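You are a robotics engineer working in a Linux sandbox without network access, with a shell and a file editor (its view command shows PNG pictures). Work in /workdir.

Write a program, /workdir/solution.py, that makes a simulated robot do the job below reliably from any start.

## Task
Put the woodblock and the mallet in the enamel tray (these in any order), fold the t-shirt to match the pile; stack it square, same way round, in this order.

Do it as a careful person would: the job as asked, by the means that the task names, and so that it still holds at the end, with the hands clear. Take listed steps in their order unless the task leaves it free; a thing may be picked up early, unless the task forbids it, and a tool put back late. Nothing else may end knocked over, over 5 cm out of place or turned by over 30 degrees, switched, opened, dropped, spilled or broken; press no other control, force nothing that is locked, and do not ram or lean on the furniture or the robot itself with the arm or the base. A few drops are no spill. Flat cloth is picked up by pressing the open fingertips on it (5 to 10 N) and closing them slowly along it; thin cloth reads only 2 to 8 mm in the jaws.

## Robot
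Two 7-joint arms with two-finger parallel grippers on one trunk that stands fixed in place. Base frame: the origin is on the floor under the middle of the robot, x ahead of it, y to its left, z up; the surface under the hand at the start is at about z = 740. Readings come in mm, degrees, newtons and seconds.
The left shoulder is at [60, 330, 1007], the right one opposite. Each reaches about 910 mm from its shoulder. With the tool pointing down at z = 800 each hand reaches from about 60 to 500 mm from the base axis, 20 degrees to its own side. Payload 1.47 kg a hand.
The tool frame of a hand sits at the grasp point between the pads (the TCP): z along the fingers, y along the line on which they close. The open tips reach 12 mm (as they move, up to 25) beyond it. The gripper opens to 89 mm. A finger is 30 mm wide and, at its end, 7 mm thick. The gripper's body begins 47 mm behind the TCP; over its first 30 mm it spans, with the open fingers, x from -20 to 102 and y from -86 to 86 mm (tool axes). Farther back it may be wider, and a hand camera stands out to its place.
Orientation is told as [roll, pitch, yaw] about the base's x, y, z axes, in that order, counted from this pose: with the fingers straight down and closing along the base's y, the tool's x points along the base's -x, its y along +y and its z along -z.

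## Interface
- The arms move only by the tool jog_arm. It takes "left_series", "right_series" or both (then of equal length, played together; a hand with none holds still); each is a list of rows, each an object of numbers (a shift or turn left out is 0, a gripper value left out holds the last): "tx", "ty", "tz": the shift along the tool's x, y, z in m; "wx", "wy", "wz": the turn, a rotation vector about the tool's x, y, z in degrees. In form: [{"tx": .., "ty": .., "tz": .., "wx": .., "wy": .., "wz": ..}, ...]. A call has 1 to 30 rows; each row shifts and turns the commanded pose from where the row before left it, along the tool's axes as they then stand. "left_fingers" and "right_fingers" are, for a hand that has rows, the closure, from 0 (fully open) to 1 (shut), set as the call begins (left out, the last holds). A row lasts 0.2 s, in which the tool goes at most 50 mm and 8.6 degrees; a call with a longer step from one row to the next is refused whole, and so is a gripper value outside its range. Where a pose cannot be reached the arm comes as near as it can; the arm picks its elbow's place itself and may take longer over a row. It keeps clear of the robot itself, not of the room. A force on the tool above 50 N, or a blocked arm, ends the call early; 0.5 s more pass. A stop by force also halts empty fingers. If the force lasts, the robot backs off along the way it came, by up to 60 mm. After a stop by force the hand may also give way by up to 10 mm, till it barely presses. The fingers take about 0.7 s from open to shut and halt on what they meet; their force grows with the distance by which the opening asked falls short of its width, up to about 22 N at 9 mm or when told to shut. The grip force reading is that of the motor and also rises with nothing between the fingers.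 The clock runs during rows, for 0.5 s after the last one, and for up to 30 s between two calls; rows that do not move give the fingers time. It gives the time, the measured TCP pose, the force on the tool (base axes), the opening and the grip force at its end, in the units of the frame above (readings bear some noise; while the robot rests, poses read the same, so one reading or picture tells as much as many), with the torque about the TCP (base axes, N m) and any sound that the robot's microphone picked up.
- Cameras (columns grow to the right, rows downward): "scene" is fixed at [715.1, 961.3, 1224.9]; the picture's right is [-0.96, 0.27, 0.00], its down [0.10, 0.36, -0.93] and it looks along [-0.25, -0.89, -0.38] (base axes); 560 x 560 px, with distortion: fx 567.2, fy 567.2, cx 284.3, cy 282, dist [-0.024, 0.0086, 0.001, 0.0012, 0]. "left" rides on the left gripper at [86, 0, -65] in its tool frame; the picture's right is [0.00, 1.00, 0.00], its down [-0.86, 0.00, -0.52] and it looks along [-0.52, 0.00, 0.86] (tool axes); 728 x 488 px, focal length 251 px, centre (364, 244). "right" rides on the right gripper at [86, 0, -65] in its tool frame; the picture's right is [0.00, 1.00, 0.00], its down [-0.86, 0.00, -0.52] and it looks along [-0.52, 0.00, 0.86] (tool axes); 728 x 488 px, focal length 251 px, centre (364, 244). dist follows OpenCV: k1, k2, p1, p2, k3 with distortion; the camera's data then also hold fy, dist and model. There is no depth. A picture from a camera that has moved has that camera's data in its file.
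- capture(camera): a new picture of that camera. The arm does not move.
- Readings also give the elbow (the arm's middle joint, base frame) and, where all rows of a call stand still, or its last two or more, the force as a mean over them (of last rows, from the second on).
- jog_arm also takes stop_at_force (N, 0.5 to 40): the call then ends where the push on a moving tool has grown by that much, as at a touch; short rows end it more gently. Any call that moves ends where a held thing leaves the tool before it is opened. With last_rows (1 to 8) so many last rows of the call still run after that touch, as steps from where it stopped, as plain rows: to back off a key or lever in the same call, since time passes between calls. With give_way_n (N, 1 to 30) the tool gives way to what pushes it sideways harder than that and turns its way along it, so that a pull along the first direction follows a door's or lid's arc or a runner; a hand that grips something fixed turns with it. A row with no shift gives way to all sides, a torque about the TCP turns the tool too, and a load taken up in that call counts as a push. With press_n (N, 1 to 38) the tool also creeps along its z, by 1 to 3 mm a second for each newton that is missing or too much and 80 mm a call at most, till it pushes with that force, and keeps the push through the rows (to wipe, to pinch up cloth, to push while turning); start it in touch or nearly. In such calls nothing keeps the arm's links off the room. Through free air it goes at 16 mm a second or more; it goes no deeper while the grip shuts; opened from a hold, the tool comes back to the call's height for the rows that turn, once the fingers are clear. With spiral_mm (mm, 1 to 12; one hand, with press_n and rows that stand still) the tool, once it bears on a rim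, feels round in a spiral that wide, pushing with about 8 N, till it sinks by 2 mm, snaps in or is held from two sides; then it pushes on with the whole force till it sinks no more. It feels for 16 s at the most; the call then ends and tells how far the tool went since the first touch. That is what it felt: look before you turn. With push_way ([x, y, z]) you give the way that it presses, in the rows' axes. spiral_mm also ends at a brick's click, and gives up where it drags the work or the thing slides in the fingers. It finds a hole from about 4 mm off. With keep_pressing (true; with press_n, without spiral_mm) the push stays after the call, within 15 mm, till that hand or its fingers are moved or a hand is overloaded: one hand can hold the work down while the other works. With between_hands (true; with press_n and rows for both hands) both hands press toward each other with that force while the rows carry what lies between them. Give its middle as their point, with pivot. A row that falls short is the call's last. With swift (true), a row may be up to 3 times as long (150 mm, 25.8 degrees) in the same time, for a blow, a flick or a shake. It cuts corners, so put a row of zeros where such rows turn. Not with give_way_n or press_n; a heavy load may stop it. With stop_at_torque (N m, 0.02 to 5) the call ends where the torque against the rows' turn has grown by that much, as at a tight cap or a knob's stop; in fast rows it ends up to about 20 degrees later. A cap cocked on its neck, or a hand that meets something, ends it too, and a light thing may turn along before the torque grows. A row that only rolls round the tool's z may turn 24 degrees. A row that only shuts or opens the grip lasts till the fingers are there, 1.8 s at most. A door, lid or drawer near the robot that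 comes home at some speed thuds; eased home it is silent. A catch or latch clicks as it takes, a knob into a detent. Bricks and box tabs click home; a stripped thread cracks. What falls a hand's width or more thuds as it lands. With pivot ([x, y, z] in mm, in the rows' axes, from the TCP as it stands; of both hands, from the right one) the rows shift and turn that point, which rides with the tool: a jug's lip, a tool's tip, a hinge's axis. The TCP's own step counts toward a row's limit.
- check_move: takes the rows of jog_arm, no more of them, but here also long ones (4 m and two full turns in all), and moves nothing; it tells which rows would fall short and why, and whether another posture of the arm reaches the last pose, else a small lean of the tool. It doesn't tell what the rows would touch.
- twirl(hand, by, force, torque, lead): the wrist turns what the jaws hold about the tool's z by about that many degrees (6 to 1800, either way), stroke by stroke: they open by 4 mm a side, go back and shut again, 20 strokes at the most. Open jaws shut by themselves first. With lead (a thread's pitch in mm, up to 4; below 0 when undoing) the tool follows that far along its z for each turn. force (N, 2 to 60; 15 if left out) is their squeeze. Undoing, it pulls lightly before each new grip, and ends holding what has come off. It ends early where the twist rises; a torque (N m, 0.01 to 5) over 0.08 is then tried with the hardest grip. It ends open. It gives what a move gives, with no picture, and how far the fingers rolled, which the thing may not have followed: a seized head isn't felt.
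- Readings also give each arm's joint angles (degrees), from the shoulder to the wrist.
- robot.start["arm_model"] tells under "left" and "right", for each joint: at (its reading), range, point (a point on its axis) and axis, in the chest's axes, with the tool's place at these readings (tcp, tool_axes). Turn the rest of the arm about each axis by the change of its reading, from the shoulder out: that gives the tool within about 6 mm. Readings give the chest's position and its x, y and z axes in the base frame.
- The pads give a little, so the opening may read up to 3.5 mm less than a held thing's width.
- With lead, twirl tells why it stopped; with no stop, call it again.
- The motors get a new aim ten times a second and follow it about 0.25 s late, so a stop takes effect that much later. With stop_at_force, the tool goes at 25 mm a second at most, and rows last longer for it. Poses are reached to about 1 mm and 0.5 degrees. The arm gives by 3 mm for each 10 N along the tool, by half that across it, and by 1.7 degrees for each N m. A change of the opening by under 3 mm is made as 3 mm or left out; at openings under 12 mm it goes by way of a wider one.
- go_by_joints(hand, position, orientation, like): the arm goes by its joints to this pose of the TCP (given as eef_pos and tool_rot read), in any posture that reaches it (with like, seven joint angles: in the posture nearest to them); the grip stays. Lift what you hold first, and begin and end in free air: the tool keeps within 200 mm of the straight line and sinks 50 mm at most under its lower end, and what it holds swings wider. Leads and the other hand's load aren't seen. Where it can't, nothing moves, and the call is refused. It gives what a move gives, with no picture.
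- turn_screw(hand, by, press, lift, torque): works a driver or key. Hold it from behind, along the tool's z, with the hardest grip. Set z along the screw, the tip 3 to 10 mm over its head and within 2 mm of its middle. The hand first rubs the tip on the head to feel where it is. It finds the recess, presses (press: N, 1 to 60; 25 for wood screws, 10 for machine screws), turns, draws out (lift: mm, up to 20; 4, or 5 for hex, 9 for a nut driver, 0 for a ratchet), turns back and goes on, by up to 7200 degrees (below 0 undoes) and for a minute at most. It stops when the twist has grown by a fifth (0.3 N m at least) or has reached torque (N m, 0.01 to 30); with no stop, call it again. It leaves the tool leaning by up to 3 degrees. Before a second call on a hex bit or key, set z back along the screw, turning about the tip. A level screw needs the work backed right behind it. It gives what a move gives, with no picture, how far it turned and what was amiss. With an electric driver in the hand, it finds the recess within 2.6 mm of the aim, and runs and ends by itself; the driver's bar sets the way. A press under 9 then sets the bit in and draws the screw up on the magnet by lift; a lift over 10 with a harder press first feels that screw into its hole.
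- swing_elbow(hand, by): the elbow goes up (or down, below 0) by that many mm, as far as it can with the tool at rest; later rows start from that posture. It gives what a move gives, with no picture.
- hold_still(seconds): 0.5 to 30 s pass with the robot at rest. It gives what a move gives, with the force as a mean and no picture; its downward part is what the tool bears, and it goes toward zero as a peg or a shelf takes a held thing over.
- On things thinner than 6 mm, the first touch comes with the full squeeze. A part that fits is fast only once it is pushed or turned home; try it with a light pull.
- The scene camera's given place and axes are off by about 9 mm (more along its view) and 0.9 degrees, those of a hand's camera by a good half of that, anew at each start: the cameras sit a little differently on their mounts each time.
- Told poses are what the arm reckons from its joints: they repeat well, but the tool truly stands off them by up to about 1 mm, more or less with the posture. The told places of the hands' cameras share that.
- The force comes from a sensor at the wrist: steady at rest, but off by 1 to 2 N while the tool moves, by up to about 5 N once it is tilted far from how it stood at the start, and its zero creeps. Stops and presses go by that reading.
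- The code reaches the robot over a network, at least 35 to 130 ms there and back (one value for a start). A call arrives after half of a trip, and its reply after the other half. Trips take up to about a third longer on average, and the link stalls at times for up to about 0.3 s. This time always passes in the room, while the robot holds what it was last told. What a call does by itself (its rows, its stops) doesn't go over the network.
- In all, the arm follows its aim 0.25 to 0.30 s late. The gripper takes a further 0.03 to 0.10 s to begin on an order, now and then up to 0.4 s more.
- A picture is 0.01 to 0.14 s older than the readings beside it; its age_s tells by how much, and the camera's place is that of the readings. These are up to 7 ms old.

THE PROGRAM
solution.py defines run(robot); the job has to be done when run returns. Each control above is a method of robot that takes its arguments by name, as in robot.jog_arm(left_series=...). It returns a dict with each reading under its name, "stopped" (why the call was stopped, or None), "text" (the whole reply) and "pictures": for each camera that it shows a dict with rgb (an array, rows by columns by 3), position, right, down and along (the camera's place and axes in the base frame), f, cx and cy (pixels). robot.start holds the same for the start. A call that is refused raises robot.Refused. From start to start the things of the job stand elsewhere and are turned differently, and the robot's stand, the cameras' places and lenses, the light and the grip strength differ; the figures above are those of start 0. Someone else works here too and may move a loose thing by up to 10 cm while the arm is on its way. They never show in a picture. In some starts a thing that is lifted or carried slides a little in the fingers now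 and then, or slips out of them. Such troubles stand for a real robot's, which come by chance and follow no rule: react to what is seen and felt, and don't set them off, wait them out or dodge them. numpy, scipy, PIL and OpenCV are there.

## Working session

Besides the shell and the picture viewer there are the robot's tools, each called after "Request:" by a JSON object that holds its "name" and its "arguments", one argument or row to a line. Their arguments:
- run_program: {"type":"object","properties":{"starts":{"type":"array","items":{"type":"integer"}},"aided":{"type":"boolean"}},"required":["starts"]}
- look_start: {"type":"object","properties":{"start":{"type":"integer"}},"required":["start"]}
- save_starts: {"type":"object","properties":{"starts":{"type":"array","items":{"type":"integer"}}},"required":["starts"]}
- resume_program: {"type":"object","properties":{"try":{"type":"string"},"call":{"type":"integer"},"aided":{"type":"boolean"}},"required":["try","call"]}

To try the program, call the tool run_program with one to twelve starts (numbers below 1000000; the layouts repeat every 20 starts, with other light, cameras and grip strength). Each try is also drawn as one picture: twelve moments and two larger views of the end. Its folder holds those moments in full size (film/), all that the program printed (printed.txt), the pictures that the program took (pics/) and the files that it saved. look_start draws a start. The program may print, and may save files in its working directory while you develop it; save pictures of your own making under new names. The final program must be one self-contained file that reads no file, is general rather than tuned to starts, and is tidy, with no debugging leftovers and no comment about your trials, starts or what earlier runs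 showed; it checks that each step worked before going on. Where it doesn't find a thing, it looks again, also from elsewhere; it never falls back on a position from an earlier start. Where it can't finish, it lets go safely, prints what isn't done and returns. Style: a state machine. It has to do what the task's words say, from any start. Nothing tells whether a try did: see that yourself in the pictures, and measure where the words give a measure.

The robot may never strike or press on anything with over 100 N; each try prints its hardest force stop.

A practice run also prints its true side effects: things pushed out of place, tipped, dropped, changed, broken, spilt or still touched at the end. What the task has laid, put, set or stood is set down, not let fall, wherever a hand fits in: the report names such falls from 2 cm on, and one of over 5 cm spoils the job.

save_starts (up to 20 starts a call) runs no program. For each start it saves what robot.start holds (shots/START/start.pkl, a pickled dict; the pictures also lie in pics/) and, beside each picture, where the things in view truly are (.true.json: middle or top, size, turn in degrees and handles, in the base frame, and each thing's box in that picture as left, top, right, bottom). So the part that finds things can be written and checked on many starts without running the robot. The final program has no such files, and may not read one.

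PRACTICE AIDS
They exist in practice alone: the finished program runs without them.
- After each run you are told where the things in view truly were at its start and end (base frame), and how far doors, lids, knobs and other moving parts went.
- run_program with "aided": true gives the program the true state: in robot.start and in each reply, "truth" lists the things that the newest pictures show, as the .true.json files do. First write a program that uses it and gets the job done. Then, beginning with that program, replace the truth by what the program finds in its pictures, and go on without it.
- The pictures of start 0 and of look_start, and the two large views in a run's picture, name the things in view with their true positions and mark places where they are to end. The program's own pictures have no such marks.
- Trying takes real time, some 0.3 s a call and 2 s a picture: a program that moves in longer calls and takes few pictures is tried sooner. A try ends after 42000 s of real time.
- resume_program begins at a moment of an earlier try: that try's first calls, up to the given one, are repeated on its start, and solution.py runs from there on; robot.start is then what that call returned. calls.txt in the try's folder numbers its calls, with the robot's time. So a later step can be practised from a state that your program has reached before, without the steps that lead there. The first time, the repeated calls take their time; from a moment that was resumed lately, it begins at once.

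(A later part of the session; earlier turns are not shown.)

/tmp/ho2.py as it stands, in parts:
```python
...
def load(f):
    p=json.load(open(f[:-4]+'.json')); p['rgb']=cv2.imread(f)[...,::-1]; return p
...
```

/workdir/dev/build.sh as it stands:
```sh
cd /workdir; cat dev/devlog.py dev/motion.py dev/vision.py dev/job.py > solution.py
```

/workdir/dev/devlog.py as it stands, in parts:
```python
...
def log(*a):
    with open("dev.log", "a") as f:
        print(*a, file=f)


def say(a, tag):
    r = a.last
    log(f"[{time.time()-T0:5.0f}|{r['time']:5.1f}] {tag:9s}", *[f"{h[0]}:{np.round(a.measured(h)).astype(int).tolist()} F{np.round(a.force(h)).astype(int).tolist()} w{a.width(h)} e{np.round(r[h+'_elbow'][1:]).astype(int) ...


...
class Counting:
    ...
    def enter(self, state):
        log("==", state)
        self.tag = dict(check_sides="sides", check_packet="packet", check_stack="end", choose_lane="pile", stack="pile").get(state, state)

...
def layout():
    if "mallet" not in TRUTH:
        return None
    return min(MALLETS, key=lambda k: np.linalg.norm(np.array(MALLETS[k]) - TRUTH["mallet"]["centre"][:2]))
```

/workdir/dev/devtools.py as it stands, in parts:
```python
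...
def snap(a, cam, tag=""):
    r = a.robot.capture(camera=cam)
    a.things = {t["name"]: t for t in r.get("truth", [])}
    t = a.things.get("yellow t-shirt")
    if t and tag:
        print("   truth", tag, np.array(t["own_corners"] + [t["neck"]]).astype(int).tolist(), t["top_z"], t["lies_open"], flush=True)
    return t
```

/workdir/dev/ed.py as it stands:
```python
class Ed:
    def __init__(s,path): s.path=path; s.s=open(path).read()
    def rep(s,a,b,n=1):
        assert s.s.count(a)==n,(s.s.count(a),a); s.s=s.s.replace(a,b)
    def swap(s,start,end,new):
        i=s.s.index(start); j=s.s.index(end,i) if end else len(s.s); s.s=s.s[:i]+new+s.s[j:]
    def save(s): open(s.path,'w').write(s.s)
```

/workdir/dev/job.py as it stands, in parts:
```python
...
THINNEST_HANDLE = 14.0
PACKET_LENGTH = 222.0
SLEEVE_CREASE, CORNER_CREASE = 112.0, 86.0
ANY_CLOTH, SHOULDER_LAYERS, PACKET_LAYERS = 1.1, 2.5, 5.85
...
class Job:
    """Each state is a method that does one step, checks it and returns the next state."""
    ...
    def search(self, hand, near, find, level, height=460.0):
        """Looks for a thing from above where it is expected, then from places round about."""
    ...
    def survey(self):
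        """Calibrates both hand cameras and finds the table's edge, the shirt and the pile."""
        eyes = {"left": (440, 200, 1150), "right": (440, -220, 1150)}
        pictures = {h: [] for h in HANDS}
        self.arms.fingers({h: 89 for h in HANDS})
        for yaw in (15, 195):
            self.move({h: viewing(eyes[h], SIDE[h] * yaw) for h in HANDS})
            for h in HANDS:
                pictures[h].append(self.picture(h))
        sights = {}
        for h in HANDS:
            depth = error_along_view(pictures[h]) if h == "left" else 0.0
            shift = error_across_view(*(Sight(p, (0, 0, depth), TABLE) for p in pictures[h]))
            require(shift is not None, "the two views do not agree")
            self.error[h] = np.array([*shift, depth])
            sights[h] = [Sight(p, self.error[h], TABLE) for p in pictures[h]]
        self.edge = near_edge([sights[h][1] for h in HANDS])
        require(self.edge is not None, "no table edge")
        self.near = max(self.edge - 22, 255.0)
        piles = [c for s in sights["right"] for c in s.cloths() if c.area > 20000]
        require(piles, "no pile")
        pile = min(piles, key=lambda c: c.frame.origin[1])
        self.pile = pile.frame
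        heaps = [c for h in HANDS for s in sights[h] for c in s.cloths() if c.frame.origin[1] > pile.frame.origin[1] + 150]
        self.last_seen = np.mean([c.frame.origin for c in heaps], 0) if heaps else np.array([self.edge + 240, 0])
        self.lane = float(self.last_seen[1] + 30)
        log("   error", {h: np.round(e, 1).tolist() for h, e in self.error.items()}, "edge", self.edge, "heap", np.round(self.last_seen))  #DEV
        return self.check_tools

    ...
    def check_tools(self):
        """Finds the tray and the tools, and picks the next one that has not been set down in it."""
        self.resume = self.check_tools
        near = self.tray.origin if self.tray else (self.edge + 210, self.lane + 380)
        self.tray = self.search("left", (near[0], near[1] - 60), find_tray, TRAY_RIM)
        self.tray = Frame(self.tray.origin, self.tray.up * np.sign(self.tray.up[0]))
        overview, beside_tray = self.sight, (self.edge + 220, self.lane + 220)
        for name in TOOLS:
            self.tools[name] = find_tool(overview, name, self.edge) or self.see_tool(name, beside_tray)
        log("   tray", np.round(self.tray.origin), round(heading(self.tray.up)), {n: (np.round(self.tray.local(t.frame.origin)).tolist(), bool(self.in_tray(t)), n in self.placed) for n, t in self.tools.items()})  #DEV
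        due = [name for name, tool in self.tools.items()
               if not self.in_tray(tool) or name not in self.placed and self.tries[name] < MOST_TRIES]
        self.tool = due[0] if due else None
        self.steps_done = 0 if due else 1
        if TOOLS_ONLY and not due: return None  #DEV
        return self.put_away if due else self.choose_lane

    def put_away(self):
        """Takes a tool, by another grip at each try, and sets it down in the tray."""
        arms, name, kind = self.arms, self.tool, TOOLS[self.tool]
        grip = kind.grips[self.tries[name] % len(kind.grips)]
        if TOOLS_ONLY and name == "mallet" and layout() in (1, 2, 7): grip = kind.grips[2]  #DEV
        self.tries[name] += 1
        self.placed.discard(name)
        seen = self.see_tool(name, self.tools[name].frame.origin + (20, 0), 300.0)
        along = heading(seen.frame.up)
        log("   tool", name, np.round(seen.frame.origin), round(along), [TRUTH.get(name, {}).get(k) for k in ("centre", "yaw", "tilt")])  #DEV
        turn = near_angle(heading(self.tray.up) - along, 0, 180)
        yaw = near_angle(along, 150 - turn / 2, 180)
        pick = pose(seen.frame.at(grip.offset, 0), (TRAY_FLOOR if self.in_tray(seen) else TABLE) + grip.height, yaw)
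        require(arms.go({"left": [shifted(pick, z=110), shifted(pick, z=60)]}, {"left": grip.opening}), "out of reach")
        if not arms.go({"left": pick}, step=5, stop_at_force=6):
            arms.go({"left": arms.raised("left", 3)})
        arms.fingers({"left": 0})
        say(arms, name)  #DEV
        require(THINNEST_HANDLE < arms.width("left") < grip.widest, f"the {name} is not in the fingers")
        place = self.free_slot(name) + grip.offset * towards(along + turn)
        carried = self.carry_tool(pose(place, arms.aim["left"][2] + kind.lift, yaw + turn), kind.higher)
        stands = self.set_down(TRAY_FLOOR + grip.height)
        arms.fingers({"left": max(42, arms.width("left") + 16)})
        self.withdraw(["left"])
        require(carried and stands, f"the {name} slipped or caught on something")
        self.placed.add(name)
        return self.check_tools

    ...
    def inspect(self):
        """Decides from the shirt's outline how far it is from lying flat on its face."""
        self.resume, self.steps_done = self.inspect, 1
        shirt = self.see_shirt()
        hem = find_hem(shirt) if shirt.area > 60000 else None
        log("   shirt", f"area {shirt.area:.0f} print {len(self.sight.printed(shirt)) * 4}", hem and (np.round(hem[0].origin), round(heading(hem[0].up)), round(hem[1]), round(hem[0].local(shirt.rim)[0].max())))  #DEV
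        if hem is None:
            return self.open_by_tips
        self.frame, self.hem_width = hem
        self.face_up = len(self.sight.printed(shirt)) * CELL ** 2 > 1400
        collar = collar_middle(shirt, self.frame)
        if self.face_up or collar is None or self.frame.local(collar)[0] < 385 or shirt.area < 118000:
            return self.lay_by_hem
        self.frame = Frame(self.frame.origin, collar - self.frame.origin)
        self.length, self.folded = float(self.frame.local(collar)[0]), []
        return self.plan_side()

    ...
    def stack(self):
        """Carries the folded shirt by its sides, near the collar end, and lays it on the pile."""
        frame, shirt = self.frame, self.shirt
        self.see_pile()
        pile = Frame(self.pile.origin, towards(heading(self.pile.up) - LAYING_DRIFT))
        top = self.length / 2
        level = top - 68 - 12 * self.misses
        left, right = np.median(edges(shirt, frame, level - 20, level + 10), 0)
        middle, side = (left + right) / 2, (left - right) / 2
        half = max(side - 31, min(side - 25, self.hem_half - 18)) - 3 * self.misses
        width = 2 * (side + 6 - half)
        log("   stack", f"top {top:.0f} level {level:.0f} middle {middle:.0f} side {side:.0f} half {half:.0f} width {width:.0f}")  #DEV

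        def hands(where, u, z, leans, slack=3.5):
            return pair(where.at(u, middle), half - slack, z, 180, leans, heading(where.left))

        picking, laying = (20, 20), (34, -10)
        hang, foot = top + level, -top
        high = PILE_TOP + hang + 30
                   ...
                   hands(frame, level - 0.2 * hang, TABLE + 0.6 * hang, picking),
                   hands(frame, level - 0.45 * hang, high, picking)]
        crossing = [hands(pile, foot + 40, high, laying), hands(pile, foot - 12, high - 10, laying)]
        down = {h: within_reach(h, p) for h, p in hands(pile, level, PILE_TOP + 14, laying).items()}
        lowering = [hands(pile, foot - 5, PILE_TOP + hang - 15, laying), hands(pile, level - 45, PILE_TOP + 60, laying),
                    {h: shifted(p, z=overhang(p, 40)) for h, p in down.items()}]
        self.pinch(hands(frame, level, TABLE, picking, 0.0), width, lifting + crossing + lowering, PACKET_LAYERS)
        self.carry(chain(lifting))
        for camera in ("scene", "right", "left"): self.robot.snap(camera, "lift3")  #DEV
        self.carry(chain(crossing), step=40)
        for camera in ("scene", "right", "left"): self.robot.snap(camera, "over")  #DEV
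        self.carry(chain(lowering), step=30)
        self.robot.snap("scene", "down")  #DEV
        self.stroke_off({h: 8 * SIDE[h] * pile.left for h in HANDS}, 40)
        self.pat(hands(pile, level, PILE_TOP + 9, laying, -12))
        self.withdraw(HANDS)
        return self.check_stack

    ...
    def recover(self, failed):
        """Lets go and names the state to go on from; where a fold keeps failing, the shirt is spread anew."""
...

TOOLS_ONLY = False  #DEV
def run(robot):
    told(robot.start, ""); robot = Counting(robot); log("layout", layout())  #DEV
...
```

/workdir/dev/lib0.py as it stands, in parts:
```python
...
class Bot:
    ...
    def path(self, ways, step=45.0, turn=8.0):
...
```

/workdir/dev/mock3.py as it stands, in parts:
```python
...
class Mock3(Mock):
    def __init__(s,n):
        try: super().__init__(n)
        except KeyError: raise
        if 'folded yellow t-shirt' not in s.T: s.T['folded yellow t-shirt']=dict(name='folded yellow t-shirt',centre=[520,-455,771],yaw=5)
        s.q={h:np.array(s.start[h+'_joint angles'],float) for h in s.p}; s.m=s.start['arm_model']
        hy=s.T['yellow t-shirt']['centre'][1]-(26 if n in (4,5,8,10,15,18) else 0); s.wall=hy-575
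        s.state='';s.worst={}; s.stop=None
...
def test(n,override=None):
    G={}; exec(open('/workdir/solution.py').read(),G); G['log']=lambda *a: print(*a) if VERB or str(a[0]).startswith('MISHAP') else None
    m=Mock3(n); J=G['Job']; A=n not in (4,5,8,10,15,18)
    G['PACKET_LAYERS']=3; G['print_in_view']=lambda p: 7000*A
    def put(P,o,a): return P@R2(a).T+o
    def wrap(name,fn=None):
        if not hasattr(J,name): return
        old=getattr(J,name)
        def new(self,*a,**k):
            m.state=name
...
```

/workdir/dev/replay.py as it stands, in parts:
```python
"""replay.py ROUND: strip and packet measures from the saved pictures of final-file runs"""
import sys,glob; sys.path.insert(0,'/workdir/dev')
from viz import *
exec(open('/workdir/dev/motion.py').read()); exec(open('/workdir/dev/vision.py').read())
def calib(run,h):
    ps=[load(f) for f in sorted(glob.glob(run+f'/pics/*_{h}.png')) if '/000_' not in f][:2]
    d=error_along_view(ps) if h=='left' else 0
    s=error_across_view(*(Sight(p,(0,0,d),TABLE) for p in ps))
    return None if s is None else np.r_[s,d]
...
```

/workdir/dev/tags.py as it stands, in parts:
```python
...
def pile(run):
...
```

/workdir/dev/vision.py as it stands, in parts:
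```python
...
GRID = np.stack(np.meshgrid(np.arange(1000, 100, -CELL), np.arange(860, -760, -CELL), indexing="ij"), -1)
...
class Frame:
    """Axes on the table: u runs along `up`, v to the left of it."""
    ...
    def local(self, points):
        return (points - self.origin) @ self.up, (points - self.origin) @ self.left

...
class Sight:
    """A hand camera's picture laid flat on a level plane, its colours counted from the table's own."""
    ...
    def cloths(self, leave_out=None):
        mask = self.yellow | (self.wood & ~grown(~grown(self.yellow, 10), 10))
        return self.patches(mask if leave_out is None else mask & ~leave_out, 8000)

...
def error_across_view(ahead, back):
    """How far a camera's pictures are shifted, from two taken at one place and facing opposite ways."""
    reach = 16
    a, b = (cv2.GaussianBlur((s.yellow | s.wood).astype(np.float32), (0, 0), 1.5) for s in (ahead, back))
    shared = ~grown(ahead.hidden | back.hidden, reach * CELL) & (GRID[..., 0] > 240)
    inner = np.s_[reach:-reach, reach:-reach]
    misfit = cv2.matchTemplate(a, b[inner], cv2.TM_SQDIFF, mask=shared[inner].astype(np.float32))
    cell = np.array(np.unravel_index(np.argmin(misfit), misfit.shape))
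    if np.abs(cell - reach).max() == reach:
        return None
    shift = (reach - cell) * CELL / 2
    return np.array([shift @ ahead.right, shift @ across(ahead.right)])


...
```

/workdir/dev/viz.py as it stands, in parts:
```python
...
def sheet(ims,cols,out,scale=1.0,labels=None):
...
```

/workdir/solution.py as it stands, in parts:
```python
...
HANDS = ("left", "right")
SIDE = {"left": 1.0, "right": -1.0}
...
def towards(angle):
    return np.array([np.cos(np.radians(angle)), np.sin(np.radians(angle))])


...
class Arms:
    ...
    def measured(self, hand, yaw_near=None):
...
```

View /tmp/seq.png

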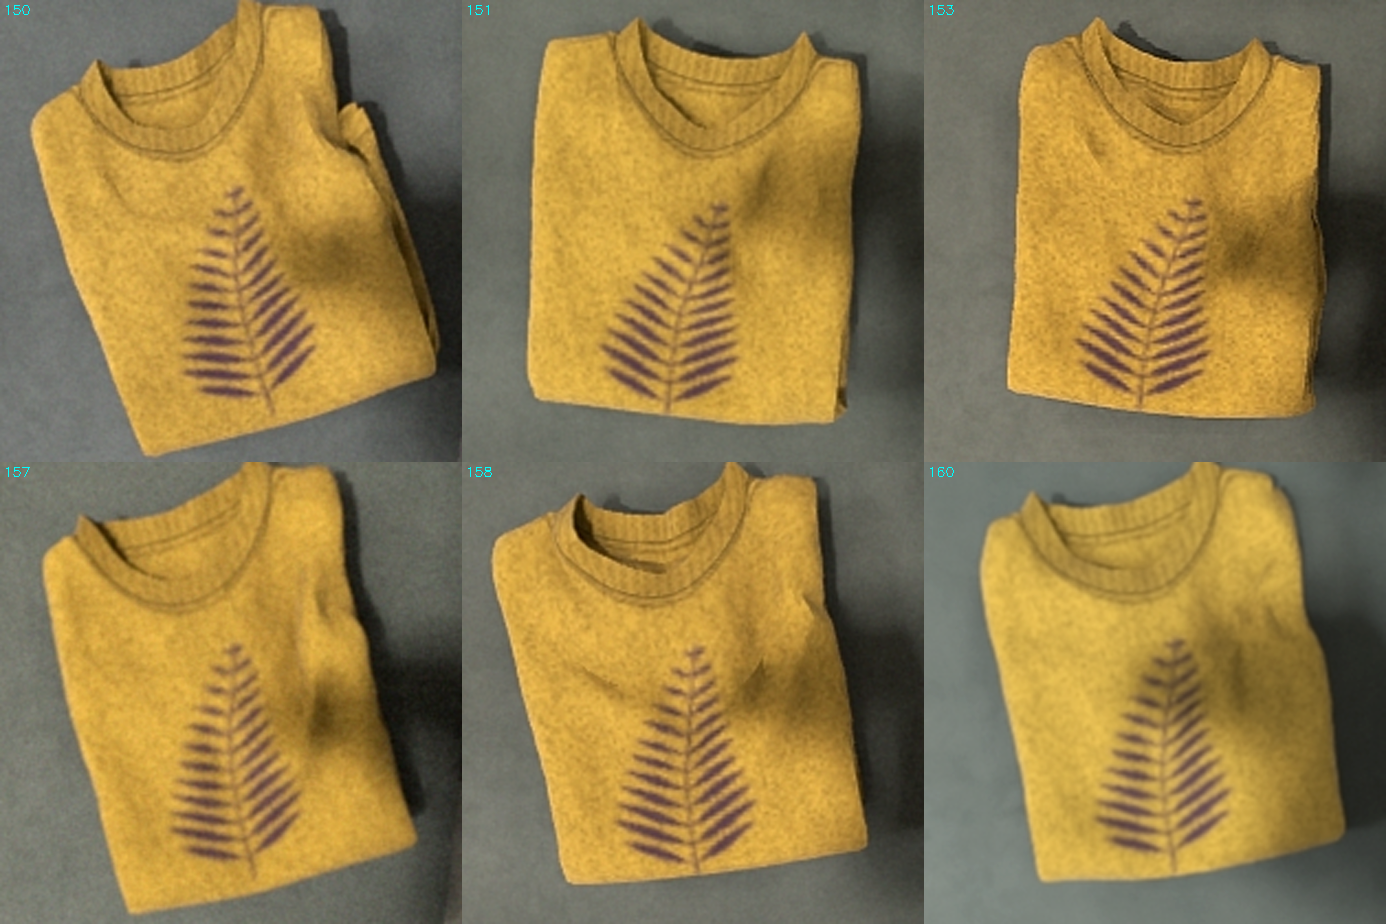

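```bash
cd /workdir; cp dev/job.py old/job_017.py; cp dev/vision.py old/vision_017.py; python3 - <<'E'
import sys; sys.path.insert(0,'dev')
from ed import Ed
e=Ed('dev/vision.py'); e.rep('    reach = 16\n','    reach = 30\n'); e.save()
e=Ed('dev/job.py')
e.rep('''        eyes = {"left": (440, 200, 1150), "right": (440, -220, 1150)}
''','''        aside = 30 * (len(self.failures) % 3)
        eyes = {"left": (440 + aside, 200 + aside, 1150), "right": (440 + aside, -220 + aside, 1150)}
''')
e.rep('PACKET_LENGTH = 222.0','PACKET_LENGTH = 216.0')
e.rep('112.0, 86.0','112.0, 88.0')
e.rep('''        level = top - 68 - 12 * self.misses
''','''        level = top - float(np.clip(2 * self.length - 400, 68, 80)) - 12 * self.misses
''')
e.rep('''        half = max(side - 31, min(side - 25, self.hem_half - 18)) - 3 * self.misses
''','''        hem_edge = min(side, 2 * self.hem_half - side)
        half = min(side - 25, max(hem_edge - 20, side - 31, 58)) - 3 * self.misses
        if OLD: half = max(side - 31, min(side - 25, self.hem_half - 18)) - 3 * self.misses  #DEV
''')
e.rep('TOOLS_ONLY = False  #DEV\n','TOOLS_ONLY = OLD = False  #DEV\n')
e.save()
E
cat > dev/mkresume.py <<'E'
"""mkresume.py: dev build + a branch for resuming 017_start152 at call 176"""
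import sys,glob,pickle,os; sys.path.insert(0,'/workdir/dev')
from replay import *
os.system('sh /workdir/dev/build.sh')
run='/workdir/runs/017_start152'
model=pickle.load(open('/workdir/shots/12/start.pkl','rb'))['arm_model']
import json; model=json.loads(json.dumps(model,default=lambda a:a.tolist()))
err={h:calib(run,h).tolist() for h in HANDS}
open('/workdir/solution.py','a').write(f'''

run_whole = run
def run(robot):
    global OLD
    if robot.start["time"] < 5:
        return run_whole(robot)
    OLD = {sys.argv[1]}
    robot = Counting(robot); robot.start = dict(robot.start, arm_model={model})
    job = Job(robot)
    job.arms.aim = {{h: job.arms.measured(h, SIDE[h] * 180) for h in HANDS}}
    job.error = {{h: np.array(e) for h, e in {err}.items()}}
    job.edge, job.near, job.lane, job.hem_half, job.hem_width = 252.0, 255.0, 115.0, 81.0, 318.0
    job.pile, job.last_seen = Frame((430, -260), towards(5)), np.array([450.0, 100.0])
    u, v = job.pile.local(GRID); job.pile_mask = (np.abs(u) < 135) & (np.abs(v) < 115)
    state = job.check_packet
    for _ in range(30):
        robot.enter(state.__name__)
        try:
            state = state()
        except (Mishap, robot.Refused, ValueError, IndexError) as mishap:
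            log("MISHAP", repr(mishap)); say(job.arms, "mishap"); robot.snap("scene", "mishap")
            print(f"{{state.__name__}}: {{mishap}}")
            state = job.recover(state)
        if state is None:
            break
    print(job.steps_done)
''')
E
python3 dev/mkresume.py True; python3 -m py_compile solution.py && tail -30 solution.py | cut -c1-200; timeout 500 python3 dev/mock3.py 12 2>&1 | tail -4; sed -n 1,3p runs/017_start152/calls.txt; sed -n 176,179p runs/017_start152/calls.txt
```

```text
            break
        if time.time() - T0 > 9000: break  #DEV
    print("not done: " + "; ".join(STEPS[job.steps_done:]) if job.steps_done < len(STEPS) else "done")


run_whole = run
def run(robot):
    global OLD
    if robot.start["time"] < 5:
        return run_whole(robot)
    OLD = True
    robot = Counting(robot); robot.start = dict(robot.start, arm_model={'left': {'at': [52.94, -30.07, -28.58, 122.96, -13.93, 84.19, -150.98], 'range': [[-175.0, 175.0], [-116.0, 118.0], [-175.0, 175
    job = Job(robot)
    job.arms.aim = {h: job.arms.measured(h, SIDE[h] * 180) for h in HANDS}
    job.error = {h: np.array(e) for h, e in {'left': [-2.8997180551256267, 0.7691782633294131, -1.1364307692307811], 'right': [-3.0278730785986383, 7.472080340835316, 0.0]}.items()}
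    job.edge, job.near, job.lane, job.hem_half, job.hem_width = 252.0, 255.0, 115.0, 81.0, 318.0
    job.pile, job.last_seen = Frame((430, -260), towards(5)), np.array([450.0, 100.0])
    u, v = job.pile.local(GRID); job.pile_mask = (np.abs(u) < 135) & (np.abs(v) < 115)
    state = job.check_packet
    for _ in range(30):
        robot.enter(state.__name__)
        try:
            state = state()
        except (Mishap, robot.Refused, ValueError, IndexError) as mishap:
            log("MISHAP", repr(mishap)); say(job.arms, "mishap"); robot.snap("scene", "mishap")
            print(f"{state.__name__}: {mishap}")
            state = job.recover(state)
        if state is None:
            break
    print(job.steps_done)
the mallet has slid in the fingers
the woodblock has slid in the fingers
done
12 robot time 291 calls 140 pics 44 cpu 18
1 0.8 s jog_arm
2 2.5 s go_by_joints
3 4.7 s go_by_joints
176 271.7 s go_by_joints
177 271.8 s capture
178 273.9 s go_by_joints
179 275.4 s go_by_joints
```

Request:
{"name": "resume_program", "arguments": {
  "try": "017_start152",
  "call": 176,
  "aided": true
}}

```text
start 152: the program ran to its end; ended at 308 s after 31 calls; force stops 0; side effects: none; picture: runs/018_start152/film.png
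truly, at the start (base frame, mm): woodblock middle [403.0, 308.0, 765.0], turned -31.0 degrees; tray top [443.0, 528.0, 744.0], turned -89.0 degrees; mallet middle [623.0, 343.0, 760.0], turned 107.0 degrees; yellow t-shirt middle [488.0, 57.0, 771.0], its own corners (two of the hem, then the upper outer ends) [[565.0, 64.0, 741.0], [493.0, 54.0, 741.0], [437.0, 158.0, 741.0], [542.0, -18.0, 741.0]], the middle of its top edge [403.0, 81.0, 745.0], 21% lying open; folded yellow t-shirt middle [430.0, -260.0, 771.0], turned -85.0 degrees; folded yellow t-shirt middle [442.0, -252.0, 750.0], turned -87.0 degrees; enamel tray middle [443.0, 528.0, 752.0], turned -89.0 degrees
truly, at the end (base frame, mm): woodblock middle [489.0, 497.0, 769.0], turned -90.0 degrees; tray top [443.0, 528.0, 744.0], turned -89.0 degrees; mallet middle [443.0, 562.0, 764.0], turned 91.0 degrees; yellow t-shirt middle [401.0, -271.0, 796.0], its own corners (two of the hem, then the upper outer ends) [[398.0, -313.0, 783.0], [453.0, -293.0, 790.0], [429.0, -288.0, 794.0], [399.0, -194.0, 783.0]], the middle of its top edge [529.0, -258.0, 783.0], 29% lying open; folded yellow t-shirt middle [430.0, -260.0, 771.0], turned -85.0 degrees; enamel tray middle [443.0, 528.0, 752.0], turned -89.0 degrees; folded yellow t-shirt middle [442.0, -252.0, 750.0], turned -87.0 degrees
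2
```

```bash
cd /workdir; cut -c1-220 runs/018_start152/dev.log; python3 - <<'E'
import sys,glob; sys.path.insert(0,'/workdir/dev')
from viz import *
fs=sorted(glob.glob('/workdir/runs/018_start152/pics/*.png')); print([f.split('/')[-1] for f in fs])
T=[];N=[]
for f in fs[-10:]:
    im=cv2.imread(f)[:,:,::-1]
    im=cv2.resize(im[60:330,160:480],(480,405),interpolation=cv2.INTER_CUBIC)[:322] if 'scene' in f else cv2.resize(im,(480,322))
    T.append(im); N.append(f.split('/')[-1])
sheet(T,3,'/tmp/seq.png',labels=N)
E
```

```text
== check_packet
   pic 3 left packet
   truth packet own [[487,140,748],[465,82,755],[446,89,752],[445,143,759],[543,110,742]] top 776.0 rect [[321,42],[544,36],[552,204],[344,228]]
   pic 4 scene packet
   packet [445. 125.] -6 L 234 fill 0.88 [[94,93,92,93,93,91,89],[-95,-96,-95,-94,-89,-86,-82]]
== stack
   pic 8 right pile
   pile [ 429. -261.] 4 216x184 [[430.0, -260.0, 771.0], -85.0]
   stack top 117 level 48 middle 2 side 90 half 63 width 66
[ 2261|286.5] down      l:[500,186,748,174,-2,-20] F[-2,1,4] w65.5 e[318,1268] r:[486,60,748,-186,2,20] F[-1,0,3] w65.9 e[-258,1230]
[ 2312|288.4] pinch     l:[500,181,745,174,-2,-20] F[-2,-4,9] w7.6 e[318,1266] r:[488,64,745,-186,2,20] F[0,4,7] w7.1 e[-257,1227]
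[ 2381|290.2] carry     l:[425,188,974,174,-2,-20] F[-1,-3,-1] w6.7 e[323,1301] r:[412,72,975,-186,2,20] F[0,3,-1] w6.7 e[-295,1301]
   pic 15 scene lift3
   pic 16 right lift3
   pic 17 left lift3
[ 2481|293.6] carry     l:[299,-201,966,180,0,-34] F[0,-4,0] w6.7 e[280,1299] r:[300,-319,965,-180,0,-9] F[1,4,0] w6.7 e[-321,1240]
   pic 19 scene over
   pic 20 right over
   pic 21 left over
[ 2605|296.6] carry     l:[474,-201,807,180,0,-34] F[0,-4,0] w6.7 e[229,1209] r:[476,-318,798,-180,0,-10] F[-1,4,2] w6.7 e[-328,1295]
   pic 23 scene down
[ 2673|299.5] release   l:[476,-190,877,180,0,-34] F[0,0,0] w39.9 e[245,1240] r:[477,-325,868,-180,0,-10] F[0,0,1] w39.9 e[-322,1303]
== check_stack
   pic 30 right end
   truth end own [[398,-313,783],[453,-293,790],[429,-288,794],[399,-194,783],[529,-258,783]] top 825.0 rect [[292,-215],[331,-367],[539,-331],[520,-168]]
   end [28. 13.] fill 0.87
   pic 31 scene end
['213_left.png', '214_scene.png', '218_right.png', '226_scene.png', '227_right.png', '228_left.png', '230_scene.png', '231_right.png', '232_left.png', '234_scene.png', '241_right.png', '242_scene.png']
```

View /tmp/seq.png

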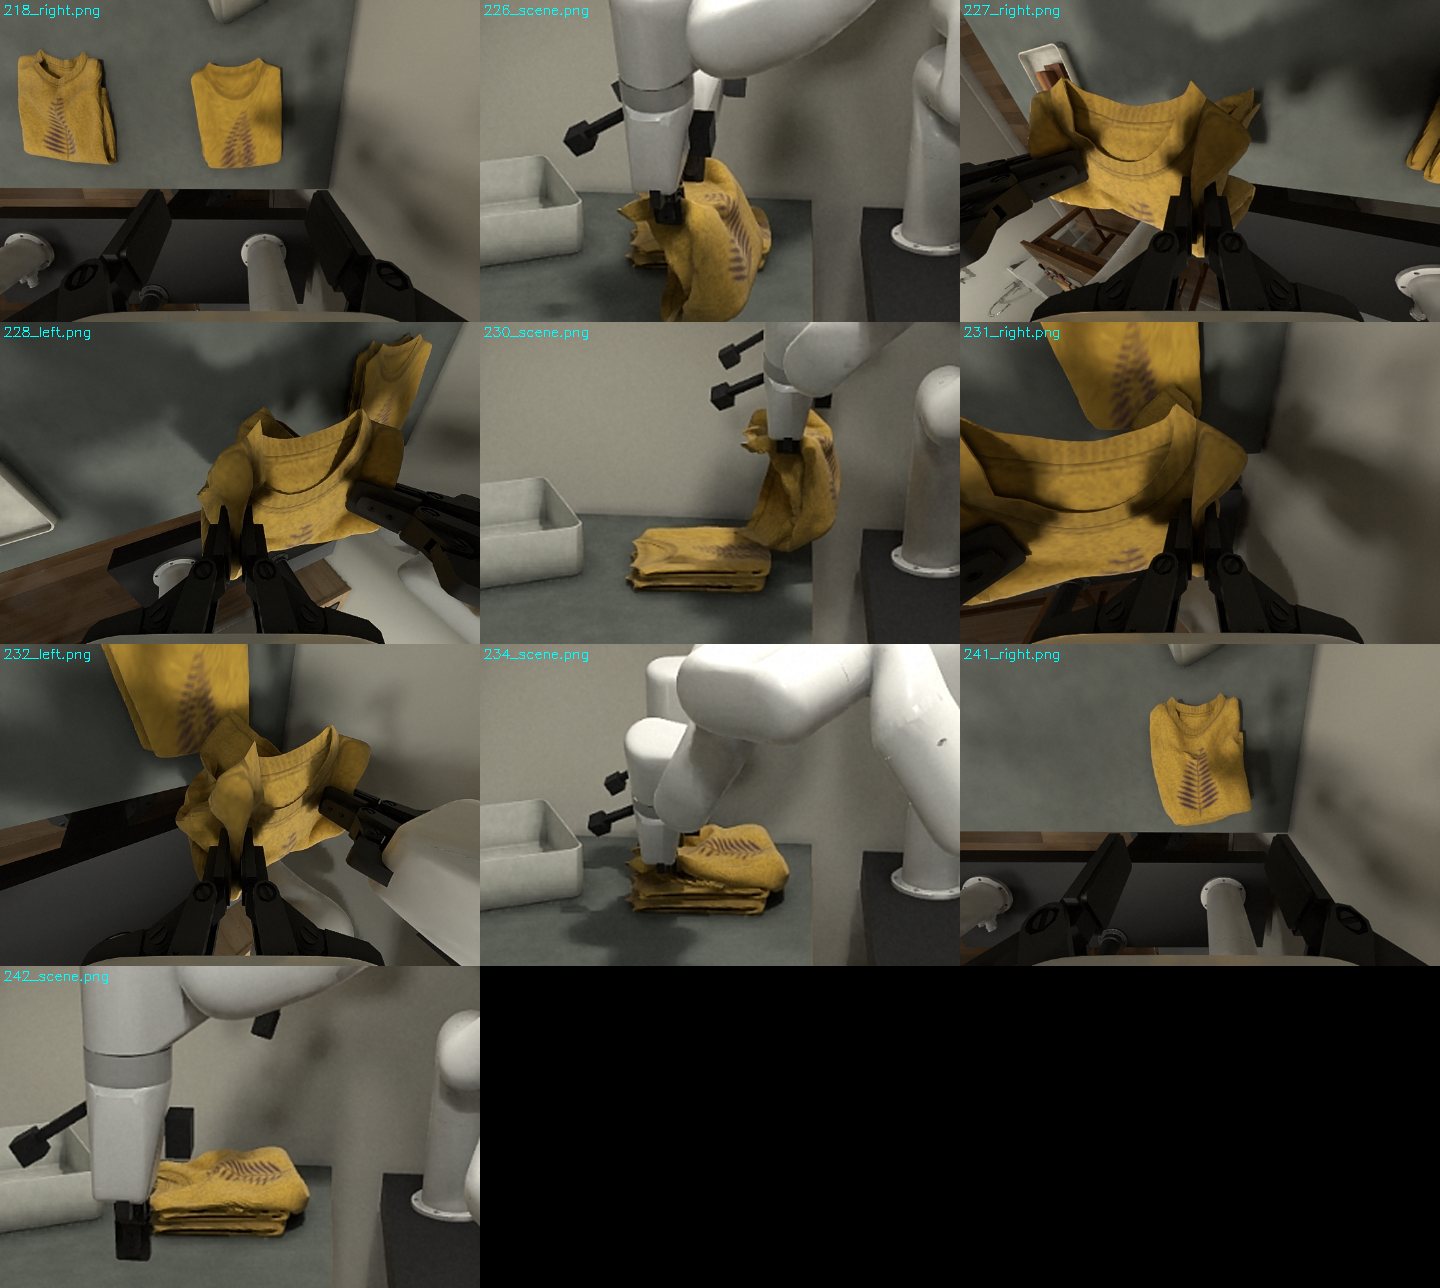

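```bash
cd /workdir; cat > dev/hem.py <<'E'
"""hem.py ROUNDS: where the true hem corners lie under the packet, counted from its top"""
import sys,glob,re,json,numpy as np
for R in sys.argv[1:]:
  for d in sorted(glob.glob(f'/workdir/runs/{R}_*')):
    L=open(d+'/dev.log').read().split('\n'); out=[]; own=None
    for l in L:
        m=re.search(r'truth (\S+) own (\S+)',l)
        if m: own=np.array(json.loads(m.group(2)),float)
        if l.startswith('   half'): out.append(re.sub(r' middle.*goal \S+','',l.strip()))
        m=re.match(r'   packet \[\s*(\S+)\s+(\S+?)\s*\] (\S+) L (\S+)',l)
        if m and own is not None:
            o=np.array([float(m[1]),float(m[2])]); a=np.radians(float(m[3])); up=np.array([np.cos(a),np.sin(a)]); top=float(m[4])/2
            out.append(f'| L {m[4]} hem {np.round(top-(own[:2,:2]-o)@up).astype(int)} neck {top-(own[4,:2]-o)@up:.0f}')
        m=re.match(r'   stack top (\S+) level (\S+)',l)
        if m: out.append(f'pinch {int(m[1])-int(m[2])}')
    print(d[-12:],*out)
E
python3 dev/hem.py 010 011 018
```

```text
/010_start60 half top 431 edge 417 hem -7 hem_half 87 to 20 | L 226 hem [52 70] neck 16 | L 229 hem [50 74] neck 28 pinch 68
/010_start61 half top 428 edge 412 hem -10 hem_half 89 to 17 | L 240 hem [76 80] neck 12 | L 237 hem [76 83] neck 16 pinch 68
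/010_start63 half top 430 edge 412 hem -8 hem_half 89 to 20 half top 427 edge 407 hem -7 hem_half 89 to 19 | L 226 hem [46 79] neck 7 | L 231 hem [52 87] neck 23 pinch 68
/010_start64 half top 428 edge 415 hem -3 hem_half 88 to 17 | L 222 hem [77 59] neck 43 pinch 68
/010_start65 half top 424 edge 411 hem -11 hem_half 92 to 13 | L 234 hem [65 71] neck 11 pinch 68
/010_start66 half top 429 edge 409 hem -4 hem_half 80 to 23 | L 226 hem [47 68] neck 27 | L 228 hem [46 72] neck 27 pinch 68
/010_start67 half top 426 edge 415 hem -9 hem_half 91 to 15 | L 229 hem [62 86] neck 9 | L 229 hem [56 81] neck 3 pinch 68
/010_start68 half top 420 edge 408 hem -16 hem_half 84 to 9 | L 235 hem [69 72] neck 11 pinch 68 | L 237 hem [69 76] neck 16 pinch 80
/010_start69 half top 427 edge 414 hem -10 hem_half 89 to 16 | L 223 hem [46 88] neck 6 | L 235 hem [ 63 102] neck 15 pinch 68
/010_start72 half top 425 edge 411 hem -7 hem_half 89 to 14 | L 243 hem [81 85] neck 13 | L 242 hem [78 87] neck 17 pinch 68
/010_start75 half top 418 edge 406 hem -15 hem_half 83 to 7 | L 240 hem [ 87 108] neck 10 pinch 68
/010_start77 half top 431 edge 415 hem -8 hem_half 98 to 20 | L 226 hem [54 88] neck 5 | L 227 hem [55 93] neck 9 pinch 68
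/011_start62 half top 427 levels [395. 394.] hem -9 hem_half 85 to 15 | L 228 hem [59 62] neck 11 | L 225 hem [56 62] neck 13 pinch 68
/011_start70
/011_start71 half top 432 levels [402. 395.] hem -6 hem_half 90 to 21 | L 239 hem [70 82] neck 11 | L 237 hem [70 87] neck 17 pinch 68
/011_start73 half top 426 levels [399. 390.] hem -9 hem_half 92 to 15 | L 223 hem [50 53] neck 10 | L 224 hem [53 55] neck 11 pinch 68
/011_start74 half top 430 levels [402. 393.] hem -3 hem_half 100 to 18 half top 433 levels [396. 385.] hem 7 hem_half 101 to 31 | L 218 hem [47 57] neck 51 | L 235 hem [63 74] neck 12 pinch 68
/011_start76 half top 431 levels [403. 391.] hem -2 hem_half 90 to 21 | L 222 hem [49 56] neck 5 | L 225 hem [53 63] neck 12 pinch 68
/011_start78 half top 423 levels [393. 390.] hem -14 hem_half 94 to 10 | L 237 hem [78 85] neck 8 pinch 68
/011_start79 half top 431 levels [397. 397.] hem -6 hem_half 92 to 20 | L 245 hem [80 90] neck 12 | L 245 hem [84 96] neck 14 pinch 68
/011_start86 half top 428 levels [395. 390.] hem -9 hem_half 88 to 20 | L 234 hem [70 82] neck 11 | L 235 hem [73 88] neck 16 pinch 68
/011_start89 half top 435 levels [401. 393.] hem -3 hem_half 92 to 29 | L 235 hem [60 80] neck 13 | L 242 hem [67 90] neck 17 pinch 68
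/011_start95 half top 424 levels [397. 389.] hem -7 hem_half 94 to 11 | L 240 hem [66 78] neck 10 pinch 68
/011_start97 half top 430 levels [404. 394.] hem -6 hem_half 91 to 17 | L 230 hem [62 71] neck 9 | L 226 hem [61 70] neck 7 pinch 68
018_start152 | L 234 hem [77 93] neck 18 pinch 69
```

```bash
cd /workdir; python3 - <<'E'
import sys; sys.path.insert(0,'dev')
from ed import Ed
e=Ed('dev/job.py')
e.rep('np.clip(2 * self.length - 400, 68, 80)','np.clip(2 * self.length - 380, 68, 92)')
e.save()
E
python3 dev/mkresume.py False
cat > dev/last.py <<'E'
"""last.py RUN N: the last N pictures of a run"""
import sys,glob; sys.path.insert(0,'/workdir/dev')
from viz import *
fs=sorted(glob.glob(f'/workdir/runs/{sys.argv[1]}/pics/*.png')); T=[];N=[]
for f in fs[-int(sys.argv[2]):]:
    if len(sys.argv)>3 and sys.argv[3] not in f and f!=fs[-2]: continue
    im=cv2.imread(f)[:,:,::-1]
    im=cv2.resize(im[80:330,160:480],(400,312),interpolation=cv2.INTER_CUBIC) if 'scene' in f else cv2.resize(im[30:280,204:524],(400,312),interpolation=cv2.INTER_CUBIC) if f==fs[-2] else cv2.resize(im,(400,268))
    T.append(im); N.append(f.split('/')[-1])
sheet(T,3,'/tmp/seq.png',labels=N)
E
```

```text
(no output)
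```

Request:
{"name": "resume_program", "arguments": {
  "try": "017_start152",
  "call": 176,
  "aided": true
}}

```text
start 152: the program ran to its end; ended at 311 s after 32 calls; force stops 0; side effects: none; picture: runs/019_start152/film.png
truly, at the start (base frame, mm): woodblock middle [403.0, 308.0, 765.0], turned -31.0 degrees; tray top [443.0, 528.0, 744.0], turned -89.0 degrees; mallet middle [623.0, 343.0, 760.0], turned 107.0 degrees; yellow t-shirt middle [488.0, 57.0, 771.0], its own corners (two of the hem, then the upper outer ends) [[565.0, 64.0, 741.0], [493.0, 54.0, 741.0], [437.0, 158.0, 741.0], [542.0, -18.0, 741.0]], the middle of its top edge [403.0, 81.0, 745.0], 21% lying open; folded yellow t-shirt middle [430.0, -260.0, 771.0], turned -85.0 degrees; folded yellow t-shirt middle [442.0, -252.0, 750.0], turned -87.0 degrees; enamel tray middle [443.0, 528.0, 752.0], turned -89.0 degrees
truly, at the end (base frame, mm): woodblock middle [489.0, 497.0, 769.0], turned -90.0 degrees; tray top [443.0, 528.0, 744.0], turned -89.0 degrees; mallet middle [443.0, 562.0, 764.0], turned 91.0 degrees; yellow t-shirt middle [411.0, -265.0, 796.0], its own corners (two of the hem, then the upper outer ends) [[461.0, -243.0, 790.0], [448.0, -315.0, 794.0], [428.0, -305.0, 792.0], [416.0, -244.0, 791.0]], the middle of its top edge [526.0, -259.0, 783.0], 28% lying open; folded yellow t-shirt middle [430.0, -260.0, 771.0], turned -85.0 degrees; enamel tray middle [443.0, 528.0, 752.0], turned -89.0 degrees; folded yellow t-shirt middle [442.0, -252.0, 750.0], turned -87.0 degrees
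3
```

```bash
cd /workdir; grep -v "pic " runs/019_start152/dev.log | cut -c1-200; python3 dev/last.py 019_start152 9
```

```text
== check_packet
   truth packet own [[487,140,748],[465,82,755],[446,89,752],[445,143,759],[543,110,742]] top 776.0 rect [[321,42],[544,36],[552,204],[344,228]]
   packet [445. 124.] -6 L 237 fill 0.88 [[93,92,91,92,93,91,90],[-95,-96,-96,-93,-90,-87,-82]]
== stack
   pile [ 429. -261.] 4 216x184 [[430.0, -260.0, 771.0], -85.0]
   stack top 118 level 26 middle 1 side 91 half 60 width 74
[   80|286.9] down      l:[478,184,747,174,-2,-20] F[-1,0,2] w73.5 e[316,1275] r:[465,63,747,-186,2,20] F[0,0,3] w73.9 e[-256,1237]
[  109|287.6] down      l:[479,185,746,174,-2,-19] F[-2,1,4] w73.9 e[320,1274] r:[465,62,746,-186,2,20] F[-1,-1,4] w74.3 e[-256,1236]
[  219|289.7] pinch     l:[479,178,746,173,-2,-21] F[-2,-7,14] w7.6 e[321,1273] r:[467,69,746,-186,3,21] F[1,6,9] w8.0 e[-255,1234]
[  290|291.5] carry     l:[412,184,953,174,-2,-20] F[-1,-6,0] w6.7 e[318,1300] r:[400,76,953,-186,2,20] F[1,6,0] w7.6 e[-294,1301]
[  467|294.9] carry     l:[298,-204,945,180,0,-34] F[0,-7,-1] w6.7 e[274,1296] r:[299,-315,944,-180,0,-9] F[0,8,0] w7.6 e[-328,1241]
[  726|297.8] carry     l:[452,-205,807,180,0,-34] F[-1,-6,0] w6.7 e[227,1215] r:[454,-312,797,-180,0,-10] F[-1,6,2] w7.1 e[-325,1299]
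[  967|301.9] release   l:[455,-194,877,180,0,-34] F[0,0,0] w39.7 e[246,1246] r:[455,-325,867,-180,0,-10] F[0,0,0] w40.3 e[-321,1304]
== check_stack
   truth end own [[461,-243,790],[448,-315,794],[428,-305,792],[416,-244,791],[526,-259,783]] top 818.0 rect [[316,-174],[321,-364],[537,-340],[515,-173]]
   end [12.  8.] fill 0.86
```

View /tmp/seq.png

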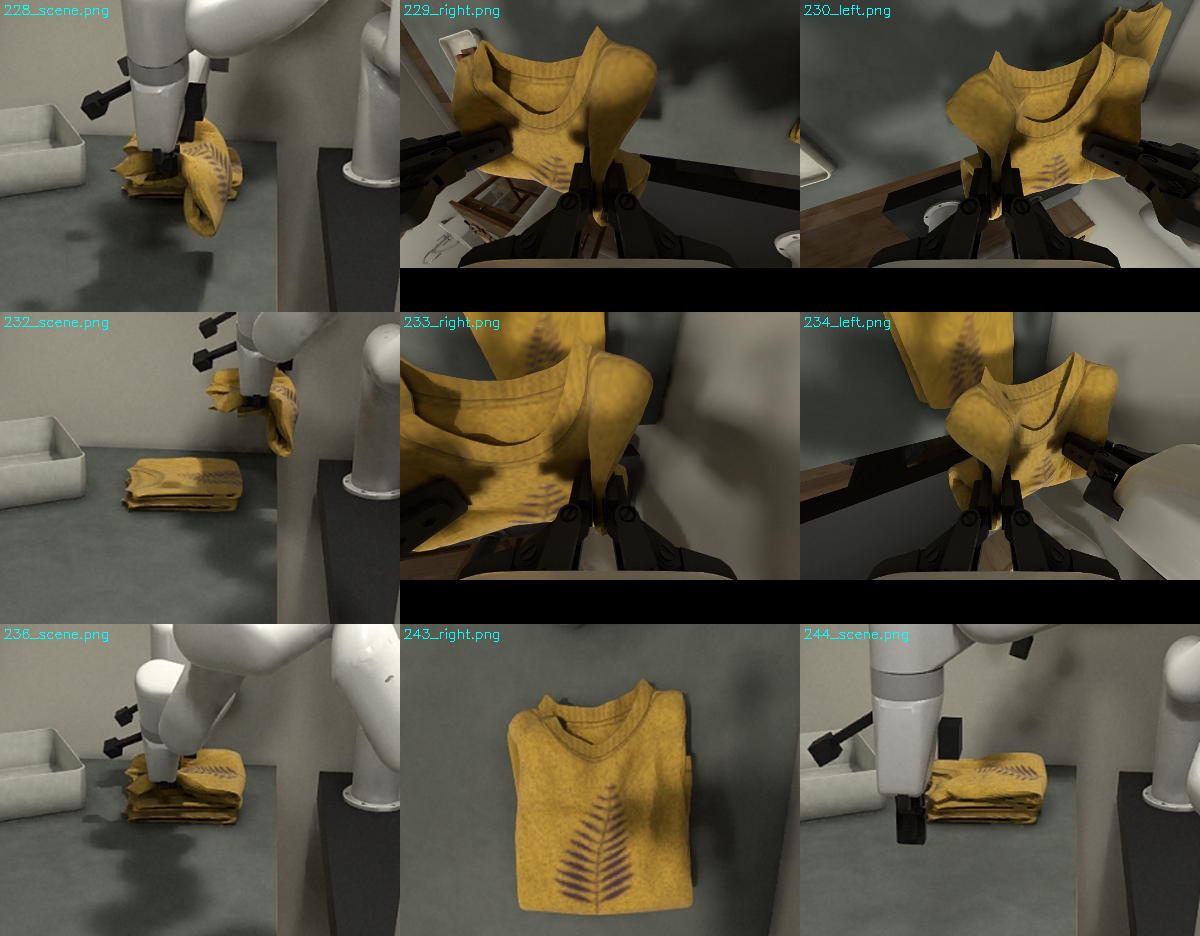

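```bash
cd /workdir; cat > /tmp/o.py <<'E'
import sys,glob; sys.path.insert(0,'/workdir/dev')
from replay import *
e=calib('/workdir/runs/017_start152','right')
for r in sys.argv[1:]:
    S=Sight(load(sorted(glob.glob(f'/workdir/runs/{r}/pics/*_right.png'))[-1]),e,800); c=np.array([430,-260]); F=Frame(c,towards(5))
    C=min(S.cloths(),key=lambda k:np.linalg.norm(k.frame.origin-c)); u,v=F.local(C.points)
    E=np.array([(v[abs(u-k)<4].max(),v[abs(u-k)<4].min()) for k in (-90,-30,30,75)])
    print(r,f'u {u.min():.0f} {u.max():.0f} v {v.min():.0f} {v.max():.0f} L',*np.round(E[:,0]).astype(int),'R',*np.round(E[:,1]).astype(int),f'size {C.length:.0f}x{C.width:.0f} fill {C.fill:.2f}')
E
python3 /tmp/o.py 019_start152; python3 - <<'E'
import re,numpy as np
# true neck along the pile's axis, round 017
for s,p,a,n in ((159,(447,-411),-13,(547,-433)),(150,(438,-318),21,(543,-286)),(151,(397,-268),-2,(499,-281)),(153,(441,-363),-4,(542,-373)),(155,(426,-361),23,(529,-334)),(156,(393,-286),3,(497,-301)),(157,(426,-373),16,(531,-342)),(158,(421,-269),11,(515,-257)),(160,(540,-437),9,(644,-408)),(164,(489,-463),-4,(598,-472)),(152,(430,-260),5,(526,-259))):
    d=np.subtract(n,p); t=np.radians(a); print(s,round(d@[np.cos(t),np.sin(t)]),round(d@[-np.sin(t),np.cos(t)]),end=' | ')
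E
```

```text
019_start152 u -120 110 v -98 97 L 97 91 82 82 R -97 -94 -97 -93 size 234x194 fill 0.87
159 102 1 | 150 109 -8 | 151 102 -9 | 153 101 -3 | 155 105 -15 | 156 103 -20 | 157 109 1 | 158 95 -6 | 160 107 12 | 164 109 -1 | 152 96 -7 | 
```

```bash
cd /workdir; python3 - <<'E'
import sys; sys.path.insert(0,'dev')
from ed import Ed
e=Ed('dev/job.py')
e.rep('np.clip(2 * self.length - 380, 68, 92)','np.clip(2 * self.length - 372, 80, 96)')
e.rep('''        if OLD: half = max(side - 31, min(side - 25, self.hem_half - 18)) - 3 * self.misses  #DEV
''','')
e.rep('TOOLS_ONLY = OLD = False  #DEV\n','TOOLS_ONLY = False  #DEV\n')
e.rep('''        if TOOLS_ONLY and not due: return None  #DEV
''','')
e.rep('''        if TOOLS_ONLY and name == "mallet" and layout() in (1, 2, 7): grip = kind.grips[2]  #DEV
''','')
e.rep('''        if hem is None:
            return self.open_by_tips
''','''        if TOOLS_ONLY: return None  #DEV
        if hem is None:
            return self.open_by_tips
''')
e.rep('''        for camera in ("scene", "right", "left"): self.robot.snap(camera, "lift3")  #DEV
''','')
e.rep('''        for camera in ("scene", "right", "left"): self.robot.snap(camera, "over")  #DEV
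''','''        self.robot.snap("scene", "over")  #DEV
''')
e.save()
E
sh dev/build.sh; for n in 0 6 14; do timeout 500 python3 dev/mock3.py $n 2>&1 | tail -3; done
```

```text
the woodblock has slid in the fingers
done
0 robot time 292 calls 140 pics 39 cpu 20
the woodblock has slid in the fingers
done
6 robot time 292 calls 140 pics 39 cpu 20
the woodblock has slid in the fingers
done
14 robot time 291 calls 140 pics 39 cpu 19
```

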